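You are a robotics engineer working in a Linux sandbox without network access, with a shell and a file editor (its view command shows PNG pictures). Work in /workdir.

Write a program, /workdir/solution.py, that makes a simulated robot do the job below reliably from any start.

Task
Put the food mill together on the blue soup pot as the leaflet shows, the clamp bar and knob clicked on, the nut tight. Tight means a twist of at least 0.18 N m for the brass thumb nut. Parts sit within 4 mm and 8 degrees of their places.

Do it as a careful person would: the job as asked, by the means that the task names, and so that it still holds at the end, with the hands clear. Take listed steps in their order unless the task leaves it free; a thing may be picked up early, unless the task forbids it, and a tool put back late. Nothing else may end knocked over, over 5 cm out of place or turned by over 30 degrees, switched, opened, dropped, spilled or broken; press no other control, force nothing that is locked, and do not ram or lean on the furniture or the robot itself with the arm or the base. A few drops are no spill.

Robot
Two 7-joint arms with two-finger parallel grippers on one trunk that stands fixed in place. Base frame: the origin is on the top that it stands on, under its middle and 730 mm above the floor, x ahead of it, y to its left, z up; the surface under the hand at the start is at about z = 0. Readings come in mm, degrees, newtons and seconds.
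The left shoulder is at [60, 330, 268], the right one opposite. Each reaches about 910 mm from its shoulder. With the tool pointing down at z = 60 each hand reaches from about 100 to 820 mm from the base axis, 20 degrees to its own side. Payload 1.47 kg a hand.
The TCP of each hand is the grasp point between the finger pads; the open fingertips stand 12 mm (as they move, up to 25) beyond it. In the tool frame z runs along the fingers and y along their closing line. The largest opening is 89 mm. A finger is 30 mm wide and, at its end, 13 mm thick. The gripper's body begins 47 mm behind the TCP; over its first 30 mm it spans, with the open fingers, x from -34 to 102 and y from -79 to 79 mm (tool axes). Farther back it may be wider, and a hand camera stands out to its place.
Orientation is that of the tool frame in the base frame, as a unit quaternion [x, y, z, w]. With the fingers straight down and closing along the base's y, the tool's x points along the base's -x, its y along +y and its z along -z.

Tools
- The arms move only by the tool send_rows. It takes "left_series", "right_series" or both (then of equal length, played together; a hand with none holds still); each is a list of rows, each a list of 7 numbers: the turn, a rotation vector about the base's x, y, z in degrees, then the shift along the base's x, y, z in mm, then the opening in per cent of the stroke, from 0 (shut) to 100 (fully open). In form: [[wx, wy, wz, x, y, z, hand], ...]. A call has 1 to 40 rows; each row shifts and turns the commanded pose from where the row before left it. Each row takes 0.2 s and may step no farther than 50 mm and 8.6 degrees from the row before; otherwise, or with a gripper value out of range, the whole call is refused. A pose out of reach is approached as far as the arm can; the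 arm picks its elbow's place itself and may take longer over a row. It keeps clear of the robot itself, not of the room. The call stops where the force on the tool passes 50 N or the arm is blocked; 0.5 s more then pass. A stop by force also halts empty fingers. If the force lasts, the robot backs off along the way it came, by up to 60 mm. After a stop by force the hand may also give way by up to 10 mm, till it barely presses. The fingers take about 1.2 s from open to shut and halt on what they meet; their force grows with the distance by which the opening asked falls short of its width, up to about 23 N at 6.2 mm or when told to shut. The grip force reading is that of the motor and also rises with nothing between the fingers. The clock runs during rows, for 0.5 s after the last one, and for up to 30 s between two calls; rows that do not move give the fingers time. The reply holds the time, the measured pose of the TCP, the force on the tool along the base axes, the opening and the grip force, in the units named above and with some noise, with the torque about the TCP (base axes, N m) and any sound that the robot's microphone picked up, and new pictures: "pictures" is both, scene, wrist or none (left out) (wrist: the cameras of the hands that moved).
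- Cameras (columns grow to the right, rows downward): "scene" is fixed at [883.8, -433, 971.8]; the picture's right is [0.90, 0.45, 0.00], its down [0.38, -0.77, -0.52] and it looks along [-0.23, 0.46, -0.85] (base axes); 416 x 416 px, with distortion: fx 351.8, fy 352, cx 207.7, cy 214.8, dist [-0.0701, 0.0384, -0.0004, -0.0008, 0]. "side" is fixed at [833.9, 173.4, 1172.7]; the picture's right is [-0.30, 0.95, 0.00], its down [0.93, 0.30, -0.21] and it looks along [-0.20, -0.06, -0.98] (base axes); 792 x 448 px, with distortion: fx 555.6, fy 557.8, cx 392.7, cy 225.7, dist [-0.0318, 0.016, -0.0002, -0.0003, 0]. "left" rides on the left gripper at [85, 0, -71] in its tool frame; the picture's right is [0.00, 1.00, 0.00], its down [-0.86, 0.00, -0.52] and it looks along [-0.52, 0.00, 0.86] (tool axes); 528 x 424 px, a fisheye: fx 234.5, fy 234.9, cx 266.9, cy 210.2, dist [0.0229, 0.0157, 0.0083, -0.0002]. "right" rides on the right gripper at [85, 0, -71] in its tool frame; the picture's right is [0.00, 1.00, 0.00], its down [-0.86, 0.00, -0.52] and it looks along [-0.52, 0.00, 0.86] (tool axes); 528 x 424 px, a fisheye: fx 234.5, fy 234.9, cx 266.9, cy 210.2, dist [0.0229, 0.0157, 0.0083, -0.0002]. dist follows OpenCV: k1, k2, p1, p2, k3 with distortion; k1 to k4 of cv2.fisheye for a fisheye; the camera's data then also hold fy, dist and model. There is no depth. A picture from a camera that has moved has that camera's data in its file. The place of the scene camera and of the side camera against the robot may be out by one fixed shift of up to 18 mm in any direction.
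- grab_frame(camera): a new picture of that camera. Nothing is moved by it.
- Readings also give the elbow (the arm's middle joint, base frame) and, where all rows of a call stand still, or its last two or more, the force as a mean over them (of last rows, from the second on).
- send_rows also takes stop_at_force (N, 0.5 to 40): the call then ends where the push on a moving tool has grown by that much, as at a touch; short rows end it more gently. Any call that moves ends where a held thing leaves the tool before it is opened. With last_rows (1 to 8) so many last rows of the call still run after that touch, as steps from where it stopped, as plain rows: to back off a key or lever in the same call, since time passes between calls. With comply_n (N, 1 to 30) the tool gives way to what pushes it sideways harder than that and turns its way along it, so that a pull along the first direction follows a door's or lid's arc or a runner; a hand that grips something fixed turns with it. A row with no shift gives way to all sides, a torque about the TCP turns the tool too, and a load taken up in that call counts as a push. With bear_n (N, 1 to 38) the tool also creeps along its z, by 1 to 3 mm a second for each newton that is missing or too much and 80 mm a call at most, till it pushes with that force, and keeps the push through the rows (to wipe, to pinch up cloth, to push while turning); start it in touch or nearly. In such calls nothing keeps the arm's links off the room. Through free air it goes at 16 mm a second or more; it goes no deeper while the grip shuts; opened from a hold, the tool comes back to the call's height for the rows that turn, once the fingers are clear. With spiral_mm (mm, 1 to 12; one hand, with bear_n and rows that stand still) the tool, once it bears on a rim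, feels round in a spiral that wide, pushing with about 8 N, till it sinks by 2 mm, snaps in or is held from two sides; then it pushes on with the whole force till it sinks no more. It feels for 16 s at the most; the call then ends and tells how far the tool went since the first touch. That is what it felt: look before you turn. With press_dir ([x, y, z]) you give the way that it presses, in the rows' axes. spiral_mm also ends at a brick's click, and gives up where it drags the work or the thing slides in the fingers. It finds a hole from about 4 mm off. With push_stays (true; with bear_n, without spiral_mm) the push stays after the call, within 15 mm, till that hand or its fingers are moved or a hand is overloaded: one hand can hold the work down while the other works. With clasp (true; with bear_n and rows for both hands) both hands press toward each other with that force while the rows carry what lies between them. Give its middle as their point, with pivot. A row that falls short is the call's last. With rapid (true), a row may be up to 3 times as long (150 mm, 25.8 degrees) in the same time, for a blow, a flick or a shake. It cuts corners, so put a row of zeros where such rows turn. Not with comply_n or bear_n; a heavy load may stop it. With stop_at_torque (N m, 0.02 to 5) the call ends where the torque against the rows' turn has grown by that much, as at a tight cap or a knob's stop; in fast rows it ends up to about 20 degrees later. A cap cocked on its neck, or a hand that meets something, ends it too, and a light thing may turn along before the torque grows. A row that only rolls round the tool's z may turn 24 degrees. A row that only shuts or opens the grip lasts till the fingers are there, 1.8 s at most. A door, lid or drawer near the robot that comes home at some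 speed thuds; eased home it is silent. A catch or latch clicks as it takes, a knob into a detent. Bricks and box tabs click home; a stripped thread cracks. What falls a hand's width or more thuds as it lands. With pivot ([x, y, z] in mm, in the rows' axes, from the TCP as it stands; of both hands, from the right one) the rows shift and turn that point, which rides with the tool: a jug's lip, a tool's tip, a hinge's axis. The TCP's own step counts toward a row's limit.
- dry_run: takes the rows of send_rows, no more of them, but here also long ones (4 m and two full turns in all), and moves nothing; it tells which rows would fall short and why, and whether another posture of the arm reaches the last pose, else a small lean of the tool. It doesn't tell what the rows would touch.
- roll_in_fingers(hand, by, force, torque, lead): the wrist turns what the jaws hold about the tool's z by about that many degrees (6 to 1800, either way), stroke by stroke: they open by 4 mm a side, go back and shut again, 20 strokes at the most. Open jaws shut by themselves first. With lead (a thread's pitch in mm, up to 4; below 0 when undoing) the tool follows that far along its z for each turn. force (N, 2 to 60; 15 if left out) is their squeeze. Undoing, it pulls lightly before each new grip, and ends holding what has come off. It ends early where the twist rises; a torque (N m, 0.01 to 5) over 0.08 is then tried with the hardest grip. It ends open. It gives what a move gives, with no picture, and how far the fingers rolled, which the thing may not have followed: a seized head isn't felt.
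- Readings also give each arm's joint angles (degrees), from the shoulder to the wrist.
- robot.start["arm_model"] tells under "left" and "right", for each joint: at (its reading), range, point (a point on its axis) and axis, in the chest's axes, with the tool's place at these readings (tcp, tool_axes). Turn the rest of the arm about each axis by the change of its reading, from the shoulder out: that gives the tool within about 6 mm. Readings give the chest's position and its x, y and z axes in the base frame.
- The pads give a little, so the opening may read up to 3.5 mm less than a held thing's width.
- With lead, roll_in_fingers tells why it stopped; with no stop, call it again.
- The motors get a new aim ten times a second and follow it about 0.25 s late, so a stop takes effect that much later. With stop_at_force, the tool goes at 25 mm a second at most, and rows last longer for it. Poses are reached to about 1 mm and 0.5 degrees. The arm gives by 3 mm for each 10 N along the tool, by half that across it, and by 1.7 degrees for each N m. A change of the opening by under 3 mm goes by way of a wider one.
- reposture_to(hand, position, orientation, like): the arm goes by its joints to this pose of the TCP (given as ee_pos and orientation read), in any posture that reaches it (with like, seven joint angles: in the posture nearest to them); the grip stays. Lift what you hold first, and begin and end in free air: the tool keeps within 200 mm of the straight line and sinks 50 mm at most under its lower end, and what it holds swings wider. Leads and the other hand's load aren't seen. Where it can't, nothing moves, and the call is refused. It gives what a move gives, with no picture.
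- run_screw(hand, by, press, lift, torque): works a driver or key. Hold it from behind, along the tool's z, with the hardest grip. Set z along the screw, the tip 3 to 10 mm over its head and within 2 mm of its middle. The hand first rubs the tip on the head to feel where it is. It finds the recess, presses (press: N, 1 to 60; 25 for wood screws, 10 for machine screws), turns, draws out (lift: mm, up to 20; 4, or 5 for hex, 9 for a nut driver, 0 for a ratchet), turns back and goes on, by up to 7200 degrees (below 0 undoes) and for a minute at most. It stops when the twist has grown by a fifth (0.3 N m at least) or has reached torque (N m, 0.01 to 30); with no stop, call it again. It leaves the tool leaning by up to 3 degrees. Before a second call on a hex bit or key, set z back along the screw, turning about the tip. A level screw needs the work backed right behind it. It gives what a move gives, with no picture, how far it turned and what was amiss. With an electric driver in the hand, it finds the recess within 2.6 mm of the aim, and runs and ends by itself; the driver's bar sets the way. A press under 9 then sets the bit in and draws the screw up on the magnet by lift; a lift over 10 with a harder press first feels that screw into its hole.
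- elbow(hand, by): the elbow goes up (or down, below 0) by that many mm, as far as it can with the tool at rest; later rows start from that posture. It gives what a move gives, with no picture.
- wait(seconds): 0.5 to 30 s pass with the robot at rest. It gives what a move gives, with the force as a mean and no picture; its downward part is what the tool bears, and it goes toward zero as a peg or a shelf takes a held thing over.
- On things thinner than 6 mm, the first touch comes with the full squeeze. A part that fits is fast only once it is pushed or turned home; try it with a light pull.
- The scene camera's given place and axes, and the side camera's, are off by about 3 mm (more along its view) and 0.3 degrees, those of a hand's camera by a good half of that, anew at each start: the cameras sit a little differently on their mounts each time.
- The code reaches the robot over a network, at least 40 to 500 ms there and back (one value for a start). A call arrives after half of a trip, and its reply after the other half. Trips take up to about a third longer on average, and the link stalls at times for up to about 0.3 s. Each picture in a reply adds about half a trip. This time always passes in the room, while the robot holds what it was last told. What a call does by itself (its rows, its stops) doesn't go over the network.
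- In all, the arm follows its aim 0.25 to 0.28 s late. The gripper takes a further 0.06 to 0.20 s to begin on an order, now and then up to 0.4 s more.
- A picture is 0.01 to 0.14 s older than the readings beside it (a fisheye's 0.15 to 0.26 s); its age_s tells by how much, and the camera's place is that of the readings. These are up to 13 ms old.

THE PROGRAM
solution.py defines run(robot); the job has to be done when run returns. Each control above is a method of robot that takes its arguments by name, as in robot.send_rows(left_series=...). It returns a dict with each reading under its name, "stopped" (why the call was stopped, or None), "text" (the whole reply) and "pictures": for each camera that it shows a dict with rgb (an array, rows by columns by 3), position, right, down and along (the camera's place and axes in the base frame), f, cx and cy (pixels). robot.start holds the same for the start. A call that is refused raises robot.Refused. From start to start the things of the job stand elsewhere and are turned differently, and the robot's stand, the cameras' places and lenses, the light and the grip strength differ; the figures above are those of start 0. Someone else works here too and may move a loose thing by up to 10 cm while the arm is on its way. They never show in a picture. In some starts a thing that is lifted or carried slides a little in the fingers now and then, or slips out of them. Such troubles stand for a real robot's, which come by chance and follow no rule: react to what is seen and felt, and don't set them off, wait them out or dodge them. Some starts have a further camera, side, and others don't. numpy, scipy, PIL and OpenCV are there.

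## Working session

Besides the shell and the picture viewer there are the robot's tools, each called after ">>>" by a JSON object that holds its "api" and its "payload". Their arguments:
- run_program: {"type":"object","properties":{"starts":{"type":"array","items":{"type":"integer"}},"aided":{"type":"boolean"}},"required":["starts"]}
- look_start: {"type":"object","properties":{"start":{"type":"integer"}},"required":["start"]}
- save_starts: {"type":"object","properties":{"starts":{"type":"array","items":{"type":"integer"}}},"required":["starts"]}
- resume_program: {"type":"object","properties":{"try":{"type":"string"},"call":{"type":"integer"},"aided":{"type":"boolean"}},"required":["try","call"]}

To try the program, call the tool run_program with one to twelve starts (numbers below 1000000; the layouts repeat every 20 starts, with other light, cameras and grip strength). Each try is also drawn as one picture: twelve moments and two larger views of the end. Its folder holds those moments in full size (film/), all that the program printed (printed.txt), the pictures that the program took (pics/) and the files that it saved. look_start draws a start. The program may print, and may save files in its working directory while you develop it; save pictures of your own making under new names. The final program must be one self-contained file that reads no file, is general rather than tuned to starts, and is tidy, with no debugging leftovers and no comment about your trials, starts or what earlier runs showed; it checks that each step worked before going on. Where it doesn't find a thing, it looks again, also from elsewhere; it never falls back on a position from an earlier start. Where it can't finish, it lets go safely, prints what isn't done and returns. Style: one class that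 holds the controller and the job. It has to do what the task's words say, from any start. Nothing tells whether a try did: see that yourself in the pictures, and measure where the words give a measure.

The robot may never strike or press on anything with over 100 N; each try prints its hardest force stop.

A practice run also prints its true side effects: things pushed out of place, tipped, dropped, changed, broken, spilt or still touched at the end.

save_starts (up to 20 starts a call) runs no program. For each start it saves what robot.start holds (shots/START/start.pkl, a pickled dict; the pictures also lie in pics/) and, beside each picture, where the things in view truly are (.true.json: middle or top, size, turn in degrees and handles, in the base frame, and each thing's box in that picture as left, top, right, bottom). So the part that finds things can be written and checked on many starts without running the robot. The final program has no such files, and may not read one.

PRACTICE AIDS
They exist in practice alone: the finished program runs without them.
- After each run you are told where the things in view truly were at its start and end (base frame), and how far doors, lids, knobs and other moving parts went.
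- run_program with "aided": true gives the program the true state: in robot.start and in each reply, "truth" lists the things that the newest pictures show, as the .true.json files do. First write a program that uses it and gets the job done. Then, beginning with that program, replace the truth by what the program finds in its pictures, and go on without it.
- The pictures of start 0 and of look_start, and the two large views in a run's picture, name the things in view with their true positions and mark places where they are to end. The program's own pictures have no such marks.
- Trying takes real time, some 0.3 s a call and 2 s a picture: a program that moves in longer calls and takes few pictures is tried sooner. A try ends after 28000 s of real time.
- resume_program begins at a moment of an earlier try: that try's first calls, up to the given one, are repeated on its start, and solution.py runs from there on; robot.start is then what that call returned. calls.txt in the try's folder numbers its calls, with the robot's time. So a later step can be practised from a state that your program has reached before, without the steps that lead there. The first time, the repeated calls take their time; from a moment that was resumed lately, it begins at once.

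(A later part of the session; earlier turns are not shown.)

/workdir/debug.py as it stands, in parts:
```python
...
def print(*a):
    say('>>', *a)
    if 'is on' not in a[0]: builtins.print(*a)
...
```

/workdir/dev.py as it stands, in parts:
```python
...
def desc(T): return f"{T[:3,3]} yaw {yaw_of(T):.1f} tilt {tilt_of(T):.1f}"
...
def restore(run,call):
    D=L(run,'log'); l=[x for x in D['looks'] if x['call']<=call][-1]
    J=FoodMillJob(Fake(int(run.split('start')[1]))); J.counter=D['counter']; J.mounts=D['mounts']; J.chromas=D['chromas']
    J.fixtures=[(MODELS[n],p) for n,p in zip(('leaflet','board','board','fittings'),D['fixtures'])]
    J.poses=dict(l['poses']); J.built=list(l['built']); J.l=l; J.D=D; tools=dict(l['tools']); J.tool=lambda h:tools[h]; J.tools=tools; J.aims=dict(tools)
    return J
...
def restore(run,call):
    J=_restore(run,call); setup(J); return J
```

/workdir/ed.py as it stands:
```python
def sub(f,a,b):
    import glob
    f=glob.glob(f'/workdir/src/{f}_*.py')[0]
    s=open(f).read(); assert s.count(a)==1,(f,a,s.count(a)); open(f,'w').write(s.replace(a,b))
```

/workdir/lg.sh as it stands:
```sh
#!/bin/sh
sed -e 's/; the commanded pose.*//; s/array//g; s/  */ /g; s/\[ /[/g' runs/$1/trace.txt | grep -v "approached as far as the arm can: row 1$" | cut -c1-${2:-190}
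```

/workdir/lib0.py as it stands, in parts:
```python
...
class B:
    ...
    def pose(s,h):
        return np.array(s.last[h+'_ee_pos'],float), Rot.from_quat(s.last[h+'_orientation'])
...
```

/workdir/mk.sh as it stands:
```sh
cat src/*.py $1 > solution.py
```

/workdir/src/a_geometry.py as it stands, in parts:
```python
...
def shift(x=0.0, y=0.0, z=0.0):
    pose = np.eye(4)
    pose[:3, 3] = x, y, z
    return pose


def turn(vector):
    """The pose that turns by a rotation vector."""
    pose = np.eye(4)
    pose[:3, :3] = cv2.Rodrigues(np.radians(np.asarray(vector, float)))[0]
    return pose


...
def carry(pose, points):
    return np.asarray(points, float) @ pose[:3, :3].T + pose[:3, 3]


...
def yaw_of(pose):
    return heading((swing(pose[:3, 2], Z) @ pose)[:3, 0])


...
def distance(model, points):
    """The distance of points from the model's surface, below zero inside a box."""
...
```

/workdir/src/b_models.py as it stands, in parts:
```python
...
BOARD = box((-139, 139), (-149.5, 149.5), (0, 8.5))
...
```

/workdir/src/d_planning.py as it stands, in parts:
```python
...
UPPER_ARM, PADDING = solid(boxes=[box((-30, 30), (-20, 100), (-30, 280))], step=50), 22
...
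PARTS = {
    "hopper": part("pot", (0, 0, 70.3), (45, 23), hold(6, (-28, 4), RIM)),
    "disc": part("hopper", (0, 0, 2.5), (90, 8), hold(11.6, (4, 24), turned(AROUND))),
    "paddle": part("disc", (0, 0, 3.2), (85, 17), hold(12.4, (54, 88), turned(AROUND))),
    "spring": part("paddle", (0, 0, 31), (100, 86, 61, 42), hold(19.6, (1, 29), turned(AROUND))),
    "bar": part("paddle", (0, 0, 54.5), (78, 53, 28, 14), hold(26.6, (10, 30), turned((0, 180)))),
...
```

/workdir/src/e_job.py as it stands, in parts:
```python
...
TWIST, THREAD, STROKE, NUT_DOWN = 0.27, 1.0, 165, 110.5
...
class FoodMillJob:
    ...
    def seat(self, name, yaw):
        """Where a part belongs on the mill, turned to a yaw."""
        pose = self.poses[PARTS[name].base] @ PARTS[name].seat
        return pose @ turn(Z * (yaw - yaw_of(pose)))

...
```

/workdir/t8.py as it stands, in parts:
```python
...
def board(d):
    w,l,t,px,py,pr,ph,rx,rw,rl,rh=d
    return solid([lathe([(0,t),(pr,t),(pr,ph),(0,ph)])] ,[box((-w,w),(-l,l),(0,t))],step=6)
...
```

View /workdir/runs/022_start6/film.png

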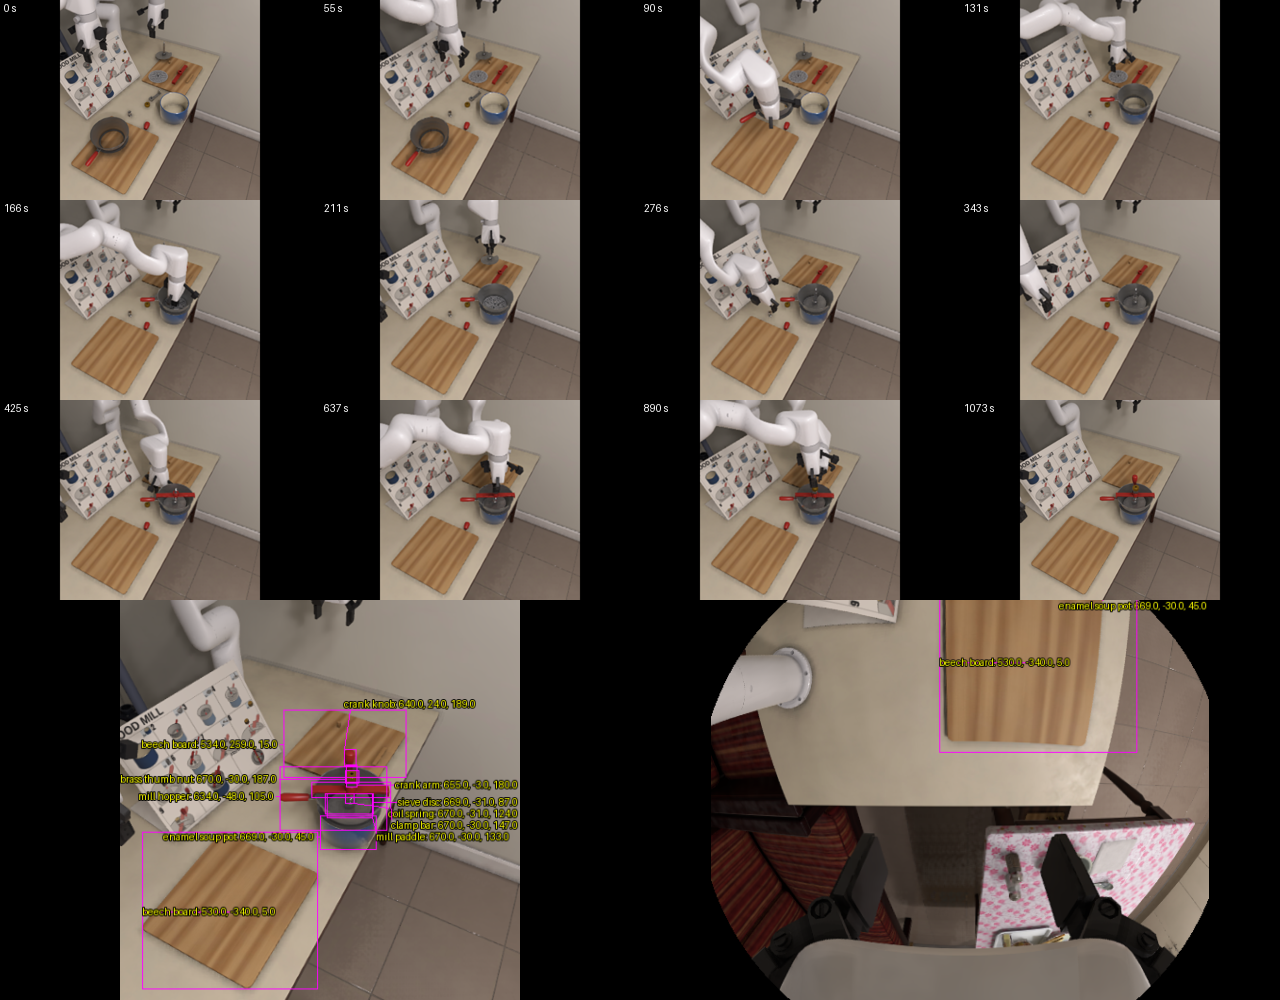

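```bash
cd /workdir && ./lg.sh 022_start7 190 | sed -n 8,50p; ./lg.sh 022_start2 190 | grep -A32 "APPROACH crank" | head -52
```

```text
94s #35 track True [0.7] [0.3 0.1 0. ] [err [0.1 -0.1 -0.6] y-82 t0]
102s #39 guarded False left [0.5 -0.3 2.1] F [-0.7, -0.2, -2.2] part [447.3 127.7 68.5] y30.2 t0.0
102s #39 lower True [447.3 127.7 68.5] y30.2 t0.0 aim [447.1 127.9 70.3] y30.0 t0.0
111s #45 SITS hopper True [0.48, 0.48] [447.2 127.1 68.4] y30.5 t0.5 off [0.1 -0.9 -1.9] [err [-0.8 1. -1.2] y30 t0]
111s #45 >> The hopper is on.
126s #53 search disc 0.81 [564.3 421.5 7.7] y60.1 t0.0 [err [0.3 0.5 -1.4] y-85 t0]
126s #53 APPROACH disc left final=True cost 6.5 w11.6 gap 27.6 grip [-0. -0. 29.] pitch 0 goalyaw 75 j [2 19 -13 117 6 45 -98]
138s #60 grip True moved(tool) [0.1 0.2 -0.6] [-0.7 0.5 0. ] [0.66, 0.65, 0.66, 0.65] gap 12.0 [err [0. 1. -0.9] y-85 t0]
138s #60 pick_up True gap 12.0
148s #66 grip True moved(tool) [-0.3 0. 0.3] [0.4 -0.2 -0. ] [0.62, 0.61, 0.62, 0.61] gap 12.0 [err [0.2 0.9 -1.6] y-87 t1]
148s #66 track True [0.47] [0. 0. 0.] [err [0.1 -0.1 -0.6] y-82 t0]
148s #66 measure hopper True [0.49] [445.8 126.7 68.1] y29.9 t0.2 [err [-1.9 -0. -1.5] y30 t0]
155s #70 guarded False left [-0.3 -0.9 6.3] F [-0.7, -0.4, -0.3] part [445.4 125.9 72.9] y75.1 t0.2
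155s #70 lower True [445.4 125.9 72.9] y75.1 t0.2 aim [445.8 126.7 70.6] y75.0 t0.2
164s #76 track True [0.42] [0. 0. 0.] [err [0.1 -0.1 -0.6] y-82 t0]
164s #76 SITS disc False [0.48, 0.48] [446.2 126.3 74.2] y75.1 t2.3 off [0.6 -1.9 3.7] [err [0.9 0.7 0. ] y-87 t0]
170s #80 search disc 0.53 63.869334309325296 [446.9 125.6 75.8] y75.1 t3.6 [err [2. 0.4 1.6] y-87 t0]
170s #80 APPROACH disc left final=True cost 5.6 w11.6 gap 27.6 grip [-0. -0. 29.] pitch 0 goalyaw 75 j [22 -3 6 133 2 48 -63]
181s #87 grip True moved(tool) [-0.2 -0.9 2.6] [0.9 -3.1 -0.4] [0.68, 0.67, 0.53, 0.68] gap 12.1 [err [0. 0.3 -1.7] y-87 t0]
181s #87 pick_up True gap 12.1
188s #91 grip True moved(tool) [-0.9 -0.1 0.2] [-0.3 -0.2 -0.2] [0.66, 0.66, 0.66, 0.59] gap 12.1 [err [0.3 0.8 -2. ] y-92 t1]
188s #91 track True [0.52] [0. 0. 0.] [err [0.1 -0.1 -0.6] y-82 t0]
188s #91 measure hopper True [0.52] [444.5 126.3 68.1] y29.5 t0.2 [err [-2.1 0.3 -1.5] y30 t0]
196s #95 guarded False left [-0.6 0.7 6.3] F [-0.4, 0.0, 0.3] part [443.9 127.2 72.9] y75.2 t0.4
196s #95 lower True [443.9 127.2 72.9] y75.2 t0.4 aim [444.5 126.3 70.6] y75.0 t0.2
204s #101 track True [0.41] [0. 0. 0.] [err [0.1 -0.1 -0.6] y-82 t0]
204s #101 SITS disc False [0.55, 0.55] [444.2 126.7 74.4] y75.2 t2.4 off [0.9 -1.7 4.1] [err [-0.1 1.2 0.2] y-92 t0]
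210s #105 search disc 0.56 63.93045520577037 [444.3 126. 72.8] y75.2 t0.0 [err [0.3 -0. -1.3] y-92 t0]
210s #105 APPROACH disc left final=True cost 5.5 w11.6 gap 27.6 grip [0. 0. 29.] pitch 0 goalyaw 180 j [20 -3 7 133 2 48 -67]
224s #112 ! stopped in row 1 (left hand): the held thing left the tool
224s #112 grip False moved(tool) [0. 0. 0.] [0. -0. 0.] [0.2, 0.42, 0.14, 0.2] gap 0.0 [err [-1.2 0.1 23.3] y-87 t0]
227s #114 pick_up False gap 27.7
235s #119 search disc 0.60 64.80179492238145 [444.9 126.7 71.6] y75.2 t0.0 [err [-1.1 0.7 -2.6] y-87 t0]
235s #119 APPROACH disc left final=True cost 5.5 w11.6 gap 27.6 grip [-0. 0. 29.] pitch 0 goalyaw 120 j [20 -1 8 131 0 51 -26]
245s #123 guarded False left [1.3 -0.9 1.5] F [0.5, -0.3, 1.1] None
249s #127 grip True moved(tool) [0.5 -0.4 -0.6] [-0.1 -0.7 0.1] [0.63, 0.41, 0.53, 0.63] gap 11.9 [err [-0.3 0.8 -1.7] y-87 t0]
249s #127 pick_up True gap 11.9
255s #131 grip True moved(tool) [-0.2 0. -0.4] [-0.1 0.7 -0.1] [0.65, 0.65, 0.64, 0.6] gap 11.9 [err [-0. 0.9 -1.6] y-90 t0]
255s #131 track True [0.47] [0. 0. 0.] [err [0.1 -0.1 -0.6] y-82 t0]
255s #131 measure hopper True [0.47] [443.1 125.3 68.4] y29.9 t0.0 [err [-1.6 -0.4 -1.2] y30 t0]
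262s #135 guarded False left [-0.1 -0.1 5.9] F [0.8, 0.7, 0.7] part [443. 125.2 72.7] y120.1 t0.1
262s #135 lower True [443. 125.2 72.7] y120.1 t0.1 aim [443.1 125.3 70.9] y120.0 t0.0
271s #141 track True [0.43] [0. 0. 0.] [err [0.1 -0.1 -0.6] y-82 t0]
362s #185 APPROACH crank left final=True cost 12.6 w7.6 gap 23.6 grip [62. 0. 28.9] pitch 0 goalyaw 106 j [34 52 -7 64 6 64 40]
375s #190 MOVED crank [679.0, 8.0, 15.0] [682.0, 1.0, 15.0] 0
378s #192 pick_up False gap 23.2
386s #197 search crank 0.60 [711.9 7.4 -2. ] y-168.5 t0.0 [err [0.2 0.4 -2.2] y-169 t0]
386s #197 APPROACH crank left final=True cost 12.7 w7.6 gap 23.6 grip [62. 0. 28.9] pitch 0 goalyaw 106 j [28 49 2 61 -2 70 -3]
400s #202 guarded False left [1.1 -0. 3.2] F [-0.2, 0.6, 0.4] None
405s #206 grip True moved(tool) [0.5 -0.5 -0.5] [-0.1 -0.3 -0. ] [0.46, 0.25, 0.47, 0.47] gap 7.7 [err [-0.4 0.7 -1.7] y-169 t0]
405s #206 pick_up True gap 7.7
416s #212 grip True moved(tool) [-0.4 -0.2 1.4] [-0.3 -1.3 0.1] [0.61, 0.61, 0.61, 0.61] gap 7.7 [err [1.1 0.7 -1.3] y106 t1]
416s #212 track True [0.5] [0. 0. 0.] [err [-0.3 0.7 -0.7] y96 t0]
416s #212 measure paddle True [0.65, 0.65, 0.65] [499.7 -72.1 76.6] y105.5 t0.2 [err [0.5 0.9 1. ] y105 t0]
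426s #218 lower True [500. -72.3 162.7] y105.4 t0.2 aim [499.4 -72.1 164.6] y105.5 t0.2
435s #224 track True [0.48] [0. 0. 0.] [err [-0.3 0.7 -0.7] y96 t0]
435s #224 SITS crank True [0.55, 0.55] [499.6 -72.5 164.5] y105.6 t3.1 off [0.3 -0.2 -0.4] [err [0.5 0.4 -0.2] y105 t4]
435s #224 >> The crank is on.
452s #232 MOVED nut [651.0, -461.0, 14.0] [693.0, -493.0, 8.0] 0
453s #233 MOVED nut [693.0, -493.0, 8.0] [707.0, -503.0, 8.0] 0
453s #233 search nut 0.28 [705.8 -503.4 -1.4] y0.0 t0.0 [err [-1.1 -0.4 -1.6] y-99 t0]
453s #233 APPROACH nut None
471s #243 survey (0,)
471s #243 track True [0.47] [0. 0. 0.] [err [-0.3 0.7 -0.7] y96 t0]
471s #243 search knob 0.52 [631.7 -87.7 -3. ] y-0.2 t9.1 [err [1.5 1.3 -3.3] y-161 t0]
471s #243 search nut 0.42 [706.8 -502.9 -1.6] y0.0 t0.0 [err [-0.1 0.1 -1.8] y-99 t0]
504s #259 track True [0.46] [0. 0. 0.] [err [-0.3 0.7 -0.7] y96 t0]
504s #259 search nut 0.42 [707.4 -503.4 -2.4] y0.0 t0.0 [err [0.4 -0.4 -2.6] y-99 t0]
504s #259 search nut 0.42 76 [707.5 -503.5 -2.6] y0.1 t0.0 [err [0.5 -0.5 -2.8] y-99 t0]
504s #259 search nut 0.42 92 [707.5 -503.5 -2.6] y0.0 t0.0 [err [0.5 -0.5 -2.8] y-99 t0]
504s #259 search nut 0.42 144 [707.5 -503.5 -2.6] y0.0 t0.0 [err [0.5 -0.5 -2.8] y-99 t0]
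529s #266 search nut 0.60 [706.4 -503.5 -0.8] y-0.0 t0.0 [err [-0.5 -0.5 -1. ] y-99 t0]
529s #266 APPROACH nut right final=True cost 10.3 w26.6 gap 42.6 grip [0. -0. 27.9] pitch 0 goalyaw 135 j [-6 50 -15 68 12 63 -117]
538s #269 ! the right upper arm leant on something, up to 5 N
540s #270 ! the right upper arm leant on something, up to 8 N
541s #271 ! the right upper arm leant on something, up to 10 N
542s #272 ! the right upper arm leant on something, up to 9 N
543s #273 grip True moved(tool) [-0.6 -0.1 0.8] [0. -0.2 -0. ] [0.72, 0.73, 0.69, 0.7] gap 28.0 [err [0.4 -1. -2.1] y-99 t0]
543s #273 pick_up True gap 28.0
556s #280 grip True moved(tool) [-0.3 0. 0.2] [-0.1 -0.3 -0. ] [0.73, 0.73, 0.71, 0.7] gap 28.0 [err [-0.6 -1. -2.5] y-104 t0]
```

```bash
cd /workdir && cat > t36.py <<'E'
from dev import *
def dist(arm,a):
    ridge = carry(turn(Y * -a[1]) @ turn(Z * arm.side * a[0]), arm.ridge - arm.shoulder) * (1, -arm.side, 1)
    d=distance(UPPER_ARM, ridge); return round(d.min(),1), ridge[d.argmin()], arm.ridge[d.argmin()]
J=restore('022_start6',274); arm=J.arms['right']
print(desc(J.fixtures[0][1]), J.l['truth']['leaflet'])
for a in ([23,60],[25,62],[30,58],[60,46],[29,20]): print(a,dist(arm,a))
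J=restore('022_start2',268); arm=J.arms['right']
print(desc(J.fixtures[0][1]), J.l['truth']['leaflet'])
for a in ([-6,50],[-6,53],[-6,56],[52,44],[11,31]): print(a,dist(arm,a))
E
python3 t36.py; sed -n 270,304p runs/022_start6/calls.txt
```

```text
[331.34 -58.33   2.55] yaw -9.4 tilt 29.4 {'name': 'leaflet', 'centre': [236.0, -44.0, 133.0], 'size': [420.0, 193.0, 265.0], 'yaw': 81.0, 'tilt': 0, 'foot_top_z': [0.0, 265.0]}
[23, 60] (np.float64(31.0), array([ 60.96,  45.36, 100.44]), array([ 150.5 , -242.35,  265.53]))
[25, 62] (np.float64(28.1), array([ 58.12,  41.24, 103.84]), array([ 150.5 , -242.35,  265.53]))
[30, 58] (np.float64(36.9), array([ 66.89,  30.71, 102.2 ]), array([ 150.5 , -242.35,  265.53]))
[60, 46] (np.float64(57.8), array([ 85.98, -34.46,  85.33]), array([ 150.5 , -242.35,  265.53]))
[29, 20] (np.float64(85.1), array([115.11,  32.84,  39.16]), array([ 150.5 , -242.35,  265.53]))
[299.49 -42.35   2.55] yaw 5.4 tilt 29.4 {'name': 'leaflet', 'centre': [204.0, -51.0, 133.0], 'size': [420.0, 193.0, 265.0], 'yaw': 95.0, 'tilt': 0, 'foot_top_z': [0.0, 265.0]}
[-6, 50] (np.float64(35.5), array([ 64.7 , 107.45,  72.92]), array([ 168.24, -233.43,  265.4 ]))
[-6, 53] (np.float64(31.6), array([ 61.51, 101.54,  77.15]), array([ 168.81, -239.43,  265.4 ]))
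[-6, 56] (np.float64(27.4), array([ 57.39, 101.54,  80.27]), array([ 168.81, -239.43,  265.4 ]))
[52, 44] (np.float64(64.0), array([ 87.26, -48.65,  80.69]), array([ 171.59, -266.42,  265.53]))
[11, 31] (np.float64(75.5), array([105.55,  41.24,  60.42]), array([ 171.59, -266.42,  265.53]))
270 573.3 s send_rows
271 574.9 s send_rows
272 576.6 s send_rows
273 577.5 s send_rows
274 579.7 s send_rows
275 581.5 s send_rows
276 584.1 s send_rows
277 585.5 s send_rows
278 636.6 s roll_in_fingers
279 638.2 s send_rows
280 640.1 s send_rows
281 642.1 s send_rows
282 643.9 s send_rows
283 645.6 s send_rows
284 646.6 s send_rows
285 648.5 s send_rows
286 650.2 s send_rows
287 651.8 s send_rows
288 652.8 s send_rows
289 655.5 s send_rows
290 657.3 s send_rows
291 659.7 s send_rows
292 661.1 s send_rows
293 711.7 s roll_in_fingers
294 712.7 s send_rows
295 714.7 s send_rows
296 716.4 s reposture_to
297 717.7 s reposture_to
298 719.1 s reposture_to
299 720.7 s reposture_to
300 722.3 s reposture_to
301 724.0 s reposture_to
302 725.5 s reposture_to
303 727.0 s reposture_to
304 728.8 s send_rows
```

```bash
cd /workdir && ./lg.sh 022_start2 190 | grep -B3 "APPROACH crank" | head -4; grep -h "measure nut" runs/0{17,18,19,22}*/trace.txt | awk '{print $0}' | sed -e 's/  */ /g' | cut -c1-100 | awk '{printf "%s | ", $0; if (NR%2==0) print ""}' | sed -e 's/measure nut True//g; s/\[err[^|]*|/|/g' | head -60; sed -n 184,194p runs/022_start2/calls.txt
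```

```text
352s #180 SITS bar True [0.71, 0.71] [498.6 -74.1 129.4] y14.7 t0.8 off [-1. -1.7 -1.2] [err [-0.4 -0.9 -2.5] y15 t0]
352s #180 >> The bar is on.
362s #185 search crank 0.51 [705.8 22.1 -2.2] y-153.1 t0.0 [err [-0.2 0.4 -2.3] y-153 t0]
362s #185 APPROACH crank left final=True cost 12.6 w7.6 gap 23.6 grip [62. 0. 28.9] pitch 0 goalyaw 106 j [34 52 -7 64 6 64 40]
637s #369  [0.66] [456.7 175.8 185. ] y165.0 t0.5 | 710s #384  [0.67] [456.8 175.8 183.5] y165.0 t0.4 | 
783s #399  [0.68] [456.7 175.9 181.3] y165.0 t0.5 | 856s #414  [0.66] [456.7 175.2 179.7] y165.0 t0.9 | 
905s #428  [0.67] [461.4 174.9 179.5] y162.1 t0.8 | 940s #443  [0.65] [461.5 175. 179.5] y162.0 t0.8 | 
634s #343  [0.68] [484.9 -33. 185.9] y-179.9 t0.8 | 722s #368  [0.67] [485.1 -32.7 183.5] y-179.9 t0.6 | 
804s #389  [0.66] [485. -32.4 181.6] y-179.9 t0.4 | 885s #409  [0.68] [483.4 -32.4 180. ] y-179.8 t1.1 | 
926s #427  [0.67] [479.4 -32.6 179.7] y177.6 t1.0 | 966s #444  [0.67] [477.1 -32.7 179.8] y176.2 t0.9 | 
511s #346  [0.65] [515.4 -75.1 185.5] y119.8 t1.0 | 585s #365  [0.62] [515.3 -75.3 183.7] y119.8 t1.1 | 
660s #384  [0.6] [515.5 -75. 181.6] y119.8 t1.3 | 738s #403  [0.64] [513.5 -75.1 180. ] y119.4 t1.4 | 
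797s #427  [0.64] [510.8 -77.2 179.9] y117.6 t1.5 | 850s #451  [0.64] [510.1 -77.3 179.8] y117.4 t1.7 | 
885s #469  [0.64] [509.7 -77.1 179.5] y117.4 t1.5 | 525s #295  [0.65] [458.5 93.9 184.7] y164.8 t0.9 | 
608s #318  [0.66] [458.8 93.7 183.2] y164.8 t0.5 | 685s #335  [0.66] [458.5 93.6 181.6] y164.9 t0.4 | 
759s #350  [0.66] [459.7 93.5 179.6] y164.2 t0.9 | 794s #364  [0.66] [460. 93.1 179.9] y164.3 t0.7 | 
829s #378  [0.65] [460.1 93.3 179.8] y164.2 t1.2 | 564s #323  [0.66] [526.6 -0.7 185.3] y120.2 t0.9 | 
637s #338  [0.61] [526.2 -0.6 183.2] y120.3 t0.8 | 710s #353  [0.62] [526.3 -0.7 181.1] y120.3 t0.7 | 
782s #368  [0.65] [525.7 -0.5 179.9] y120.2 t1.4 | 815s #382  [0.61] [523.3 -1.1 179.6] y118.6 t1.5 | 
847s #396  [0.6] [522.5 -1.1 179.7] y118.2 t1.7 | 935s #453  [0.65] [523.6 -2.1 178.9] y118.2 t1.7 | 
991s #488  [0.65] [524. -1.4 178.8] y123.9 t1.3 | 1048s #524  [0.68] [523.6 -0.4 178.9] y124.5 t1.3 | 
586s #317  [0.66] [659.7 -36.2 185.4] y150.2 t0.6 | 658s #332  [0.65] [659. -35.9 183.4] y150.1 t0.7 | 
730s #347  [0.65] [658.8 -36.1 181.7] y150.2 t0.7 | 802s #362  [0.63] [657.4 -35.6 179.3] y150.0 t1.1 | 
841s #376  [0.65] [655.1 -35.2 179.6] y148.3 t1.1 | 874s #391  [0.63] [655.1 -35. 179.7] y148.4 t1.1 | 
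970s #447  [0.7] [655.8 -36.2 179. ] y148.4 t1.5 | 1036s #489  [0.68] [659.6 -35.9 179.1] y157.3 t1.4 | 
1074s #514  [0.69] [659.6 -35. 179. ] y156.3 t1.0 | 492s #279  [0.61] [443. 10.4 184.9] y179.9 t1.3 | 
564s #294  [0.6] [442.6 10. 183.2] y180.0 t1.4 | 637s #309  [0.6] [442.8 9.9 181.1] y180.0 t1.5 | 
711s #323  [0.61] [444.8 10.5 179.2] y179.5 t1.4 | 748s #338  [0.62] [444.6 10.2 179.1] y179.6 t1.4 | 
782s #352  [0.63] [444.9 10.2 178.9] y179.5 t1.2 | 893s #417  [0.65] [444. 11.2 178.6] y179.5 t1.0 | 
956s #456  [0.64] [440.4 13. 178.5] y-178.5 t0.9 | 994s #479  [0.62] [440.6 13.3 178.6] y-178.7 t1.1 | 
474s #256  [0.67] [628.1 -37.6 185.6] y150.0 t0.3 | 548s #271  [0.68] [628.2 -37.5 183.7] y150.0 t0.4 | 
622s #286  [0.67] [628. -37.4 181.4] y150.0 t0.5 | 696s #301  [0.64] [627. -37.5 179.9] y150.0 t1.0 | 
754s #315  [0.65] [622.7 -37.4 179.6] y147.6 t0.9 | 792s #330  [0.66] [622.2 -37.4 179.4] y147.6 t0.9 | 
872s #376  [0.67] [624.1 -39. 180. ] y147.7 t0.4 | 915s #400  [0.67] [627.5 -37.3 179.7] y157.8 t0.2 | 
495s #282 measure nut False [0.0] [498.2 -74.6 185. ] y0.5 t1.6 | 501s #288 measure nut False [0.0] [498.3 -74.6 185.1] y0.5 t1.6 | 
507s #294 measure nut False [0.0] [498.3 -74.8 185.1] y0.7 t1.6 | 513s #300 measure nut False [0.0] [498.3 -74.6 185.1] y0.6 t1.6 | 
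520s #306 measure nut False [0.0] [498.2 -74.6 185.1] y0.5 t1.6 | 526s #312 measure nut False [0.0] [498.2 -74.6 185.1] y0.5 t1.6 | 
532s #318 measure nut False [0.0] [498.3 -74.8 185.1] y0.7 t1.6 | 538s #324 measure nut False [0.0] [498.3 -74.6 185.1] y0.6 t1.6 | 
544s #330 measure nut False [0.0] [498.3 -74.7 185.2] y0.7 t1.6 | 550s #336 measure nut False [0.0] [498.3 -74.6 185.2] y0.6 t1.6 | 
556s #342 measure nut False [0.0] [498.2 -74.7 185.2] y0.6 t1.6 | 562s #348 measure nut False [0.0] [498.2 -74.6 185.2] y0.5 t1.6 | 
791s #430  [0.64] [666.6 -27. 185.2] y120.0 t0.6 | 869s #445  [0.63] [666.4 -27.4 183.6] y119.9 t0.5 | 
946s #460  [0.63] [666.7 -27.6 181.5] y120.0 t0.8 | 1049s #476  [0.64] [667.8 -30.7 179.1] y118.4 t0.9 | 
1085s #490  [0.63] [669.1 -32.7 179.4] y116.8 t1.4 | 1230s #584  [0.66] [669.4 -32. 179.7] y116.9 t1.1 | 
1290s #618  [0.69] [669.5 -32.1 179.6] y116.9 t1.3 | 1347s #650  [0.66] [669.3 -32.1 179.5] y116.9 t1.4 | 
1409s #682  [0.68] [669.7 -32.3 179.7] y116.8 t1.4 | 1466s #714  [0.69] [669.6 -32.2 179.5] y116.8 t1.3 | 
524s #309  [0.64] [448.8 129. 185.5] y165.0 t1.2 | 594s #324  [0.62] [448.6 128.5 183.4] y165.0 t1.1 | 
665s #339  [0.64] [448.3 128.5 181. ] y165.1 t0.9 | 769s #358  [0.64] [444.4 128.7 179.4] y164.0 t1.5 | 
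801s #372  [0.65] [442.9 128.7 179.7] y162.9 t1.2 | 834s #386  [0.64] [442.4 128.4 179. ] y162.9 t1.3 | 
909s #435  [0.61] [444.5 126.8 179.6] y162.9 t0.6 | 945s #458  [0.6] [448.6 126.2 179.2] y169.4 t0.9 | 
526s #276  [0.65] [508.5 31.6 185.2] y-135.1 t0.8 | 599s #291  [0.66] [508.3 31.6 183.2] y-135.1 t0.8 | 
673s #306  [0.64] [507.8 31.4 181. ] y-135.1 t0.7 | 745s #321  [0.65] [506.3 31.5 179.5] y-135.1 t1.3 | 
782s #335  [0.65] [504.4 31.4 179.1] y-136.3 t1.1 | 816s #349  [0.66] [501.5 31. 179.3] y-138.4 t1.0 | 
612s #313  [0.65] [498.3 -72.5 185.1] y135.0 t0.8 | 685s #328  [0.62] [498.4 -72.5 183.5] y134.9 t0.9 | 
758s #343  [0.63] [497.7 -72.7 181.2] y135.0 t1.0 | 833s #358  [0.61] [497.1 -72.6 179.3] y135.0 t1.2 | 
871s #373  [0.63] [494. -72.8 179.2] y132.9 t1.1 | 905s #387  [0.62] [493.8 -72.9 179.5] y132.7 t1.5 | 
578s #273  [0.61] [671.2 -31.1 185.3] y150.0 t0.8 | 653s #288  [0.62] [670.8 -31.1 183.7] y149.9 t0.6 | 
739s #311  [0.64] [670.4 -31.3 181. ] y149.9 t0.4 | 812s #325  [0.64] [669.8 -31.5 179.6] y149.7 t1.0 | 
851s #339  [0.63] [668.1 -31.9 179.6] y148.7 t1.1 | 886s #353  [0.63] [665.9 -32.1 179.3] y147.3 t0.8 | 
579s #319  [0.63] [443.7 126.2 184.9] y164.6 t0.9 | 650s #334  [0.63] [444. 126. 183.2] y164.6 t1.2 | 
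723s #349  [0.62] [444.4 126.4 181.3] y164.6 t1.3 | 797s #364  [0.64] [445. 126.5 179.4] y164.6 t1.4 | 
834s #378  [0.62] [447.4 127.9 179. ] y162.5 t1.1 | 867s #393  [0.63] [450.7 129.9 179. ] y160.5 t1.4 | 
184 361.6 s send_rows
185 362.5 s send_rows
186 368.3 s send_rows
187 369.8 s send_rows
188 372.1 s send_rows
189 373.6 s send_rows
190 375.1 s send_rows
191 376.2 s send_rows
192 377.9 s send_rows
193 380.5 s send_rows
194 382.1 s send_rows
```

```bash
cd /workdir && cat > e11.py <<'E'
from ed import sub
sub('d','''step=50), 22
''','''step=50), 32
''')
sub('d','''def squared(name, pose):''','''def seat_height(name):
    return 0 if name == "pot" else seat_height(PARTS[name].base) + PARTS[name].seat[2, 3]


def squared(name, pose):''')
sub('e','''        return pose @ turn(Z * (yaw - yaw_of(pose)))
''','''        pose[2, 3] = seat_height(name)
        return pose @ turn(Z * (yaw - yaw_of(pose)))
''')
sub('e','''0.27, 1.0, 165, 110.5''','''0.27, 1.0, 165, 181.5''')
sub('e','''(self.poses["nut"] - self.poses["hopper"])[2, 3] < NUT_DOWN''','''self.poses["nut"][2, 3] < NUT_DOWN''')
sub('e','''            self.poses[name] = pose
            plan = self.plan(name, [hand])''','''            self.poses[name] = grounded(model, pose)
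            plan = self.plan(name, [hand])''')
sub('d','''@functools.cache
def gripper(''','''def grounded(model, pose):
    """The pose, raised where it has the model a little below the top of the counter or of a board."""
    sinks = BOARD[:, 2] - carry(pose, model.skin)[:, 2].min()
    return shift(z=max(0, *sinks * (sinks < 4))) @ pose


@functools.cache
def gripper(''')
E
python3 e11.py; (OMP_NUM_THREADS=1 python3 t15.py 0 1 2 3 4 5 6 7 8 9 > /tmp/a.txt &  OMP_NUM_THREADS=1 python3 t15.py 10 11 12 13 14 15 16 17 18 19 > /tmp/b.txt; wait); cat /tmp/a.txt /tmp/b.txt
```

```text
0 hopper l 19 p18 w6 y0 25.8s | disc l 6 p0 w11.6 | paddle l 7 p0 w12.4 1.9s | spring r 7 p0 w19.6 4.5s | bar l 7 p0 w26.6 | crank l 13 p0 w22 | nut l 11 p0 w26.6 1.9s | T 6.0 l | knob r 5 p0 w25.6 37
1 hopper r 19 p18 w6 y-165 15.8s | disc l 6 p0 w11.6 | paddle l 5 p0 w12.4 | spring r 9 p10 w19.6 5.5s | bar l 7 p0 w26.6 | crank l 14 p0 w7.6 1.6s | nut r 14 p32 w26.6 | T 6.0 r | knob(RELAY) r 27 p90 w25.6 18.5s | knob r 13 p20 w25.6 47
2 hopper r 19 p18 w6 y-165 15.3s | disc r 6 p0 w11.6 | paddle l 4 p0 w12.4 | spring r 7 p0 w19.6 4.0s | bar l 7 p0 w26.6 | crank r 13 p0 w7.6 | nut r 14 p32 w26.6 2.4s | T 6.0 r | knob r 8 p10 w25.6 3.8s 28
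3 hopper r 19 p18 w6 y165 25.7s | disc l 6 p0 w11.6 | paddle l 9 p20 w12.4 1.8s | spring l 11 p10 w19.6 14.0s | bar l 7 p0 w26.6 | crank l 10 p0 w22 | nut r 9 p0 w26.6 1.6s | T 6.0 r | knob r 5 p0 w25.6 45
4 hopper r 19 p18 w6 y15 21.4s | disc l 6 p0 w11.6 | paddle l 6 p0 w12.4 | spring r 7 p0 w19.6 2.4s | bar l 14 p0 w26.6 | crank l 13 p0 w22 | nut r 9 p0 w26.6 | T 6.0 l | knob r 5 p0 w25.6 27
5 hopper r 19 p18 w6 y150 16.7s | disc l 6 p0 w11.6 | paddle l 5 p0 w12.4 | spring r 7 p0 w19.6 3.9s | bar l 7 p0 w26.6 | crank l 18 p20 w7.6 4.8s | nut r 8 p0 w26.6 | T 6.0 r | knob l 5 p0 w25.6 29
6 hopper r 32 p18 w6 y-150 18.2s | disc r 8 p0 w11.6 2.4s | paddle l 7 p10 w12.4 | spring r 9 p10 w19.6 9.6s | bar l 11 p20 w26.6 | crank l 14 p0 w7.6 | nut r 13 p10 w26.6 7.7s | T 9.3 r | knob r 19 p66 w25.6 2.7s 44
7 hopper r 19 p18 w6 y30 16.0s | disc l 8 p0 w11.6 | paddle l 7 p0 w12.4 | spring r 8 p0 w19.6 8.2s | bar l 7 p0 w26.6 | crank l 26 p32 w7.6 1.8s | nut r 9 p0 w26.6 | T 6.0 l | knob r 5 p0 w25.6 31
8 hopper r 19 p18 w6 y15 19.9s | disc l 6 p0 w11.6 | paddle l 5 p0 w12.4 | spring r 7 p0 w19.6 3.4s | bar l 8 p10 w26.6 | crank l 12 p0 w22 narrow | nut r 9 p0 w26.6 | T 6.0 l | knob l 5 p0 w25.6 28
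9 hopper l 19 p18 w6 y-15 23.6s | disc l 6 p0 w11.6 | paddle l 8 p20 w12.4 | spring r 7 p0 w19.6 5.0s | bar l 7 p0 w26.6 | crank l 10 p0 w22 | nut r 12 p10 w26.6 4.2s | T 6.0 l | knob r 5 p0 w25.6 36
10 hopper r 20 p18 w6 y180 21.5s | disc r 6 p0 w11.6 | paddle l 6 p10 w12.4 | spring r 8 p0 w19.6 7.3s | bar l 9 p10 w26.6 | crank l 15 p10 w7.6 | nut r 9 p0 w26.6 1.7s | T 6.3 r | knob r 6 p0 w25.6 2.0s 37
11 hopper r 19 p18 w6 y-15 16.1s | disc r 6 p0 w11.6 | paddle l 5 p0 w12.4 | spring r 7 p0 w19.6 4.2s | bar l 7 p0 w26.6 | crank l 20 p10 w7.6 2.4s | nut r 11 p0 w26.6 3.1s | T 6.0 l | knob r 8 p20 w25.6 4.6s 33
12 hopper r 19 p18 w6 y-15 17.3s | disc l 7 p0 w11.6 | paddle l 9 p10 w12.4 | spring r 7 p0 w19.6 2.7s | bar l 12 p0 w26.6 | crank r 16 p0 w7.6 1.9s | nut r 8 p0 w26.6 | T 6.0 l | knob r 5 p0 w25.6 26
13 hopper r 19 p18 w6 y15 18.5s | disc l 6 p0 w11.6 | paddle l 7 p10 w12.4 | spring r 19 p32 w19.6 9.6s | bar l 6 p0 w26.6 | crank l 12 p10 w22 | nut r 12 p10 w26.6 5.3s | T 6.0 l | knob r 8 p20 w25.6 6.8s 43
14 hopper r 19 p18 w6 y-15 20.1s | disc l 6 p0 w11.6 | paddle l 5 p0 w12.4 | spring r 8 p0 w19.6 9.7s | bar l 7 p0 w26.6 | crank l 10 p0 w22 | nut r 11 p0 w26.6 1.8s | T 6.0 l | knob r 5 p0 w25.6 34
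15 hopper r 19 p18 w6 y150 17.1s | disc l 6 p0 w11.6 | paddle l 5 p0 w12.4 | spring r 9 p0 w19.6 3.2s | bar l 7 p0 w26.6 | crank l 10 p0 w22 | nut r 14 p0 w26.6 3.6s | T 6.0 r | knob l 5 p0 w25.6 26
16 hopper r 19 p18 w6 y0 19.3s | disc l 6 p0 w11.6 | paddle l 7 p10 w12.4 | spring r 7 p0 w19.6 5.7s | bar l 7 p0 w26.6 | crank r 15 p0 w7.6 | nut r 9 p0 w26.6 2.5s | T 6.0 l | knob r 5 p0 w25.6 32
17 hopper r 19 p18 w6 y165 14.0s | disc r 6 p0 w11.6 | paddle l 6 p0 w12.4 | spring r 7 p0 w19.6 3.9s | bar l 8 p0 w26.6 | crank l 12 p0 w22 | nut r 9 p0 w26.6 1.8s | T 6.0 r | knob l 6 p0 w25.6 1.5s 24
18 hopper r 26 p18 w6 y-135 17.5s | disc r 7 p0 w11.6 | paddle l 7 p10 w12.4 | spring(RELAY) r 35 p90 w19.6 97.9s narrow | spring r 18 p32 w19.6 12.6s | bar l 13 p32 w26.6 | crank l 14 p0 w7.6 | nut r 10 p0 w26.6 2.7s | T 9.6 r | knob r 6 p0 w25.6 3.1s 139
19 hopper r 21 p18 w6 y-165 25.5s | disc l 6 p0 w11.6 | paddle l 6 p0 w12.4 1.5s | spring l 7 p0 w19.6 4.8s | bar l 7 p0 w26.6 | crank l 12 p0 w22 | nut NONE | T 7.0 r | knob r 5 p0 w25.6 80
```

```bash
cd /workdir && sh mk.sh debug.py && python3 -c "import solution" && cat > ev.sh <<'E'
#!/bin/sh
for r in "$@"; do echo "== $r"; ./lg.sh $r 150 | grep -E "MOVED|leant|blocked|slipped|INSPECT|turn_nut|meet the other|!|SHUT|END|None$|False [^l]|False$|set down|survey|Error|Stopped|HOLD" | grep -v "heard: snap\|720 None"; ./lg.sh $r | grep -c guarded; done
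E
chmod +x ev.sh
```

```text
(no output)
```

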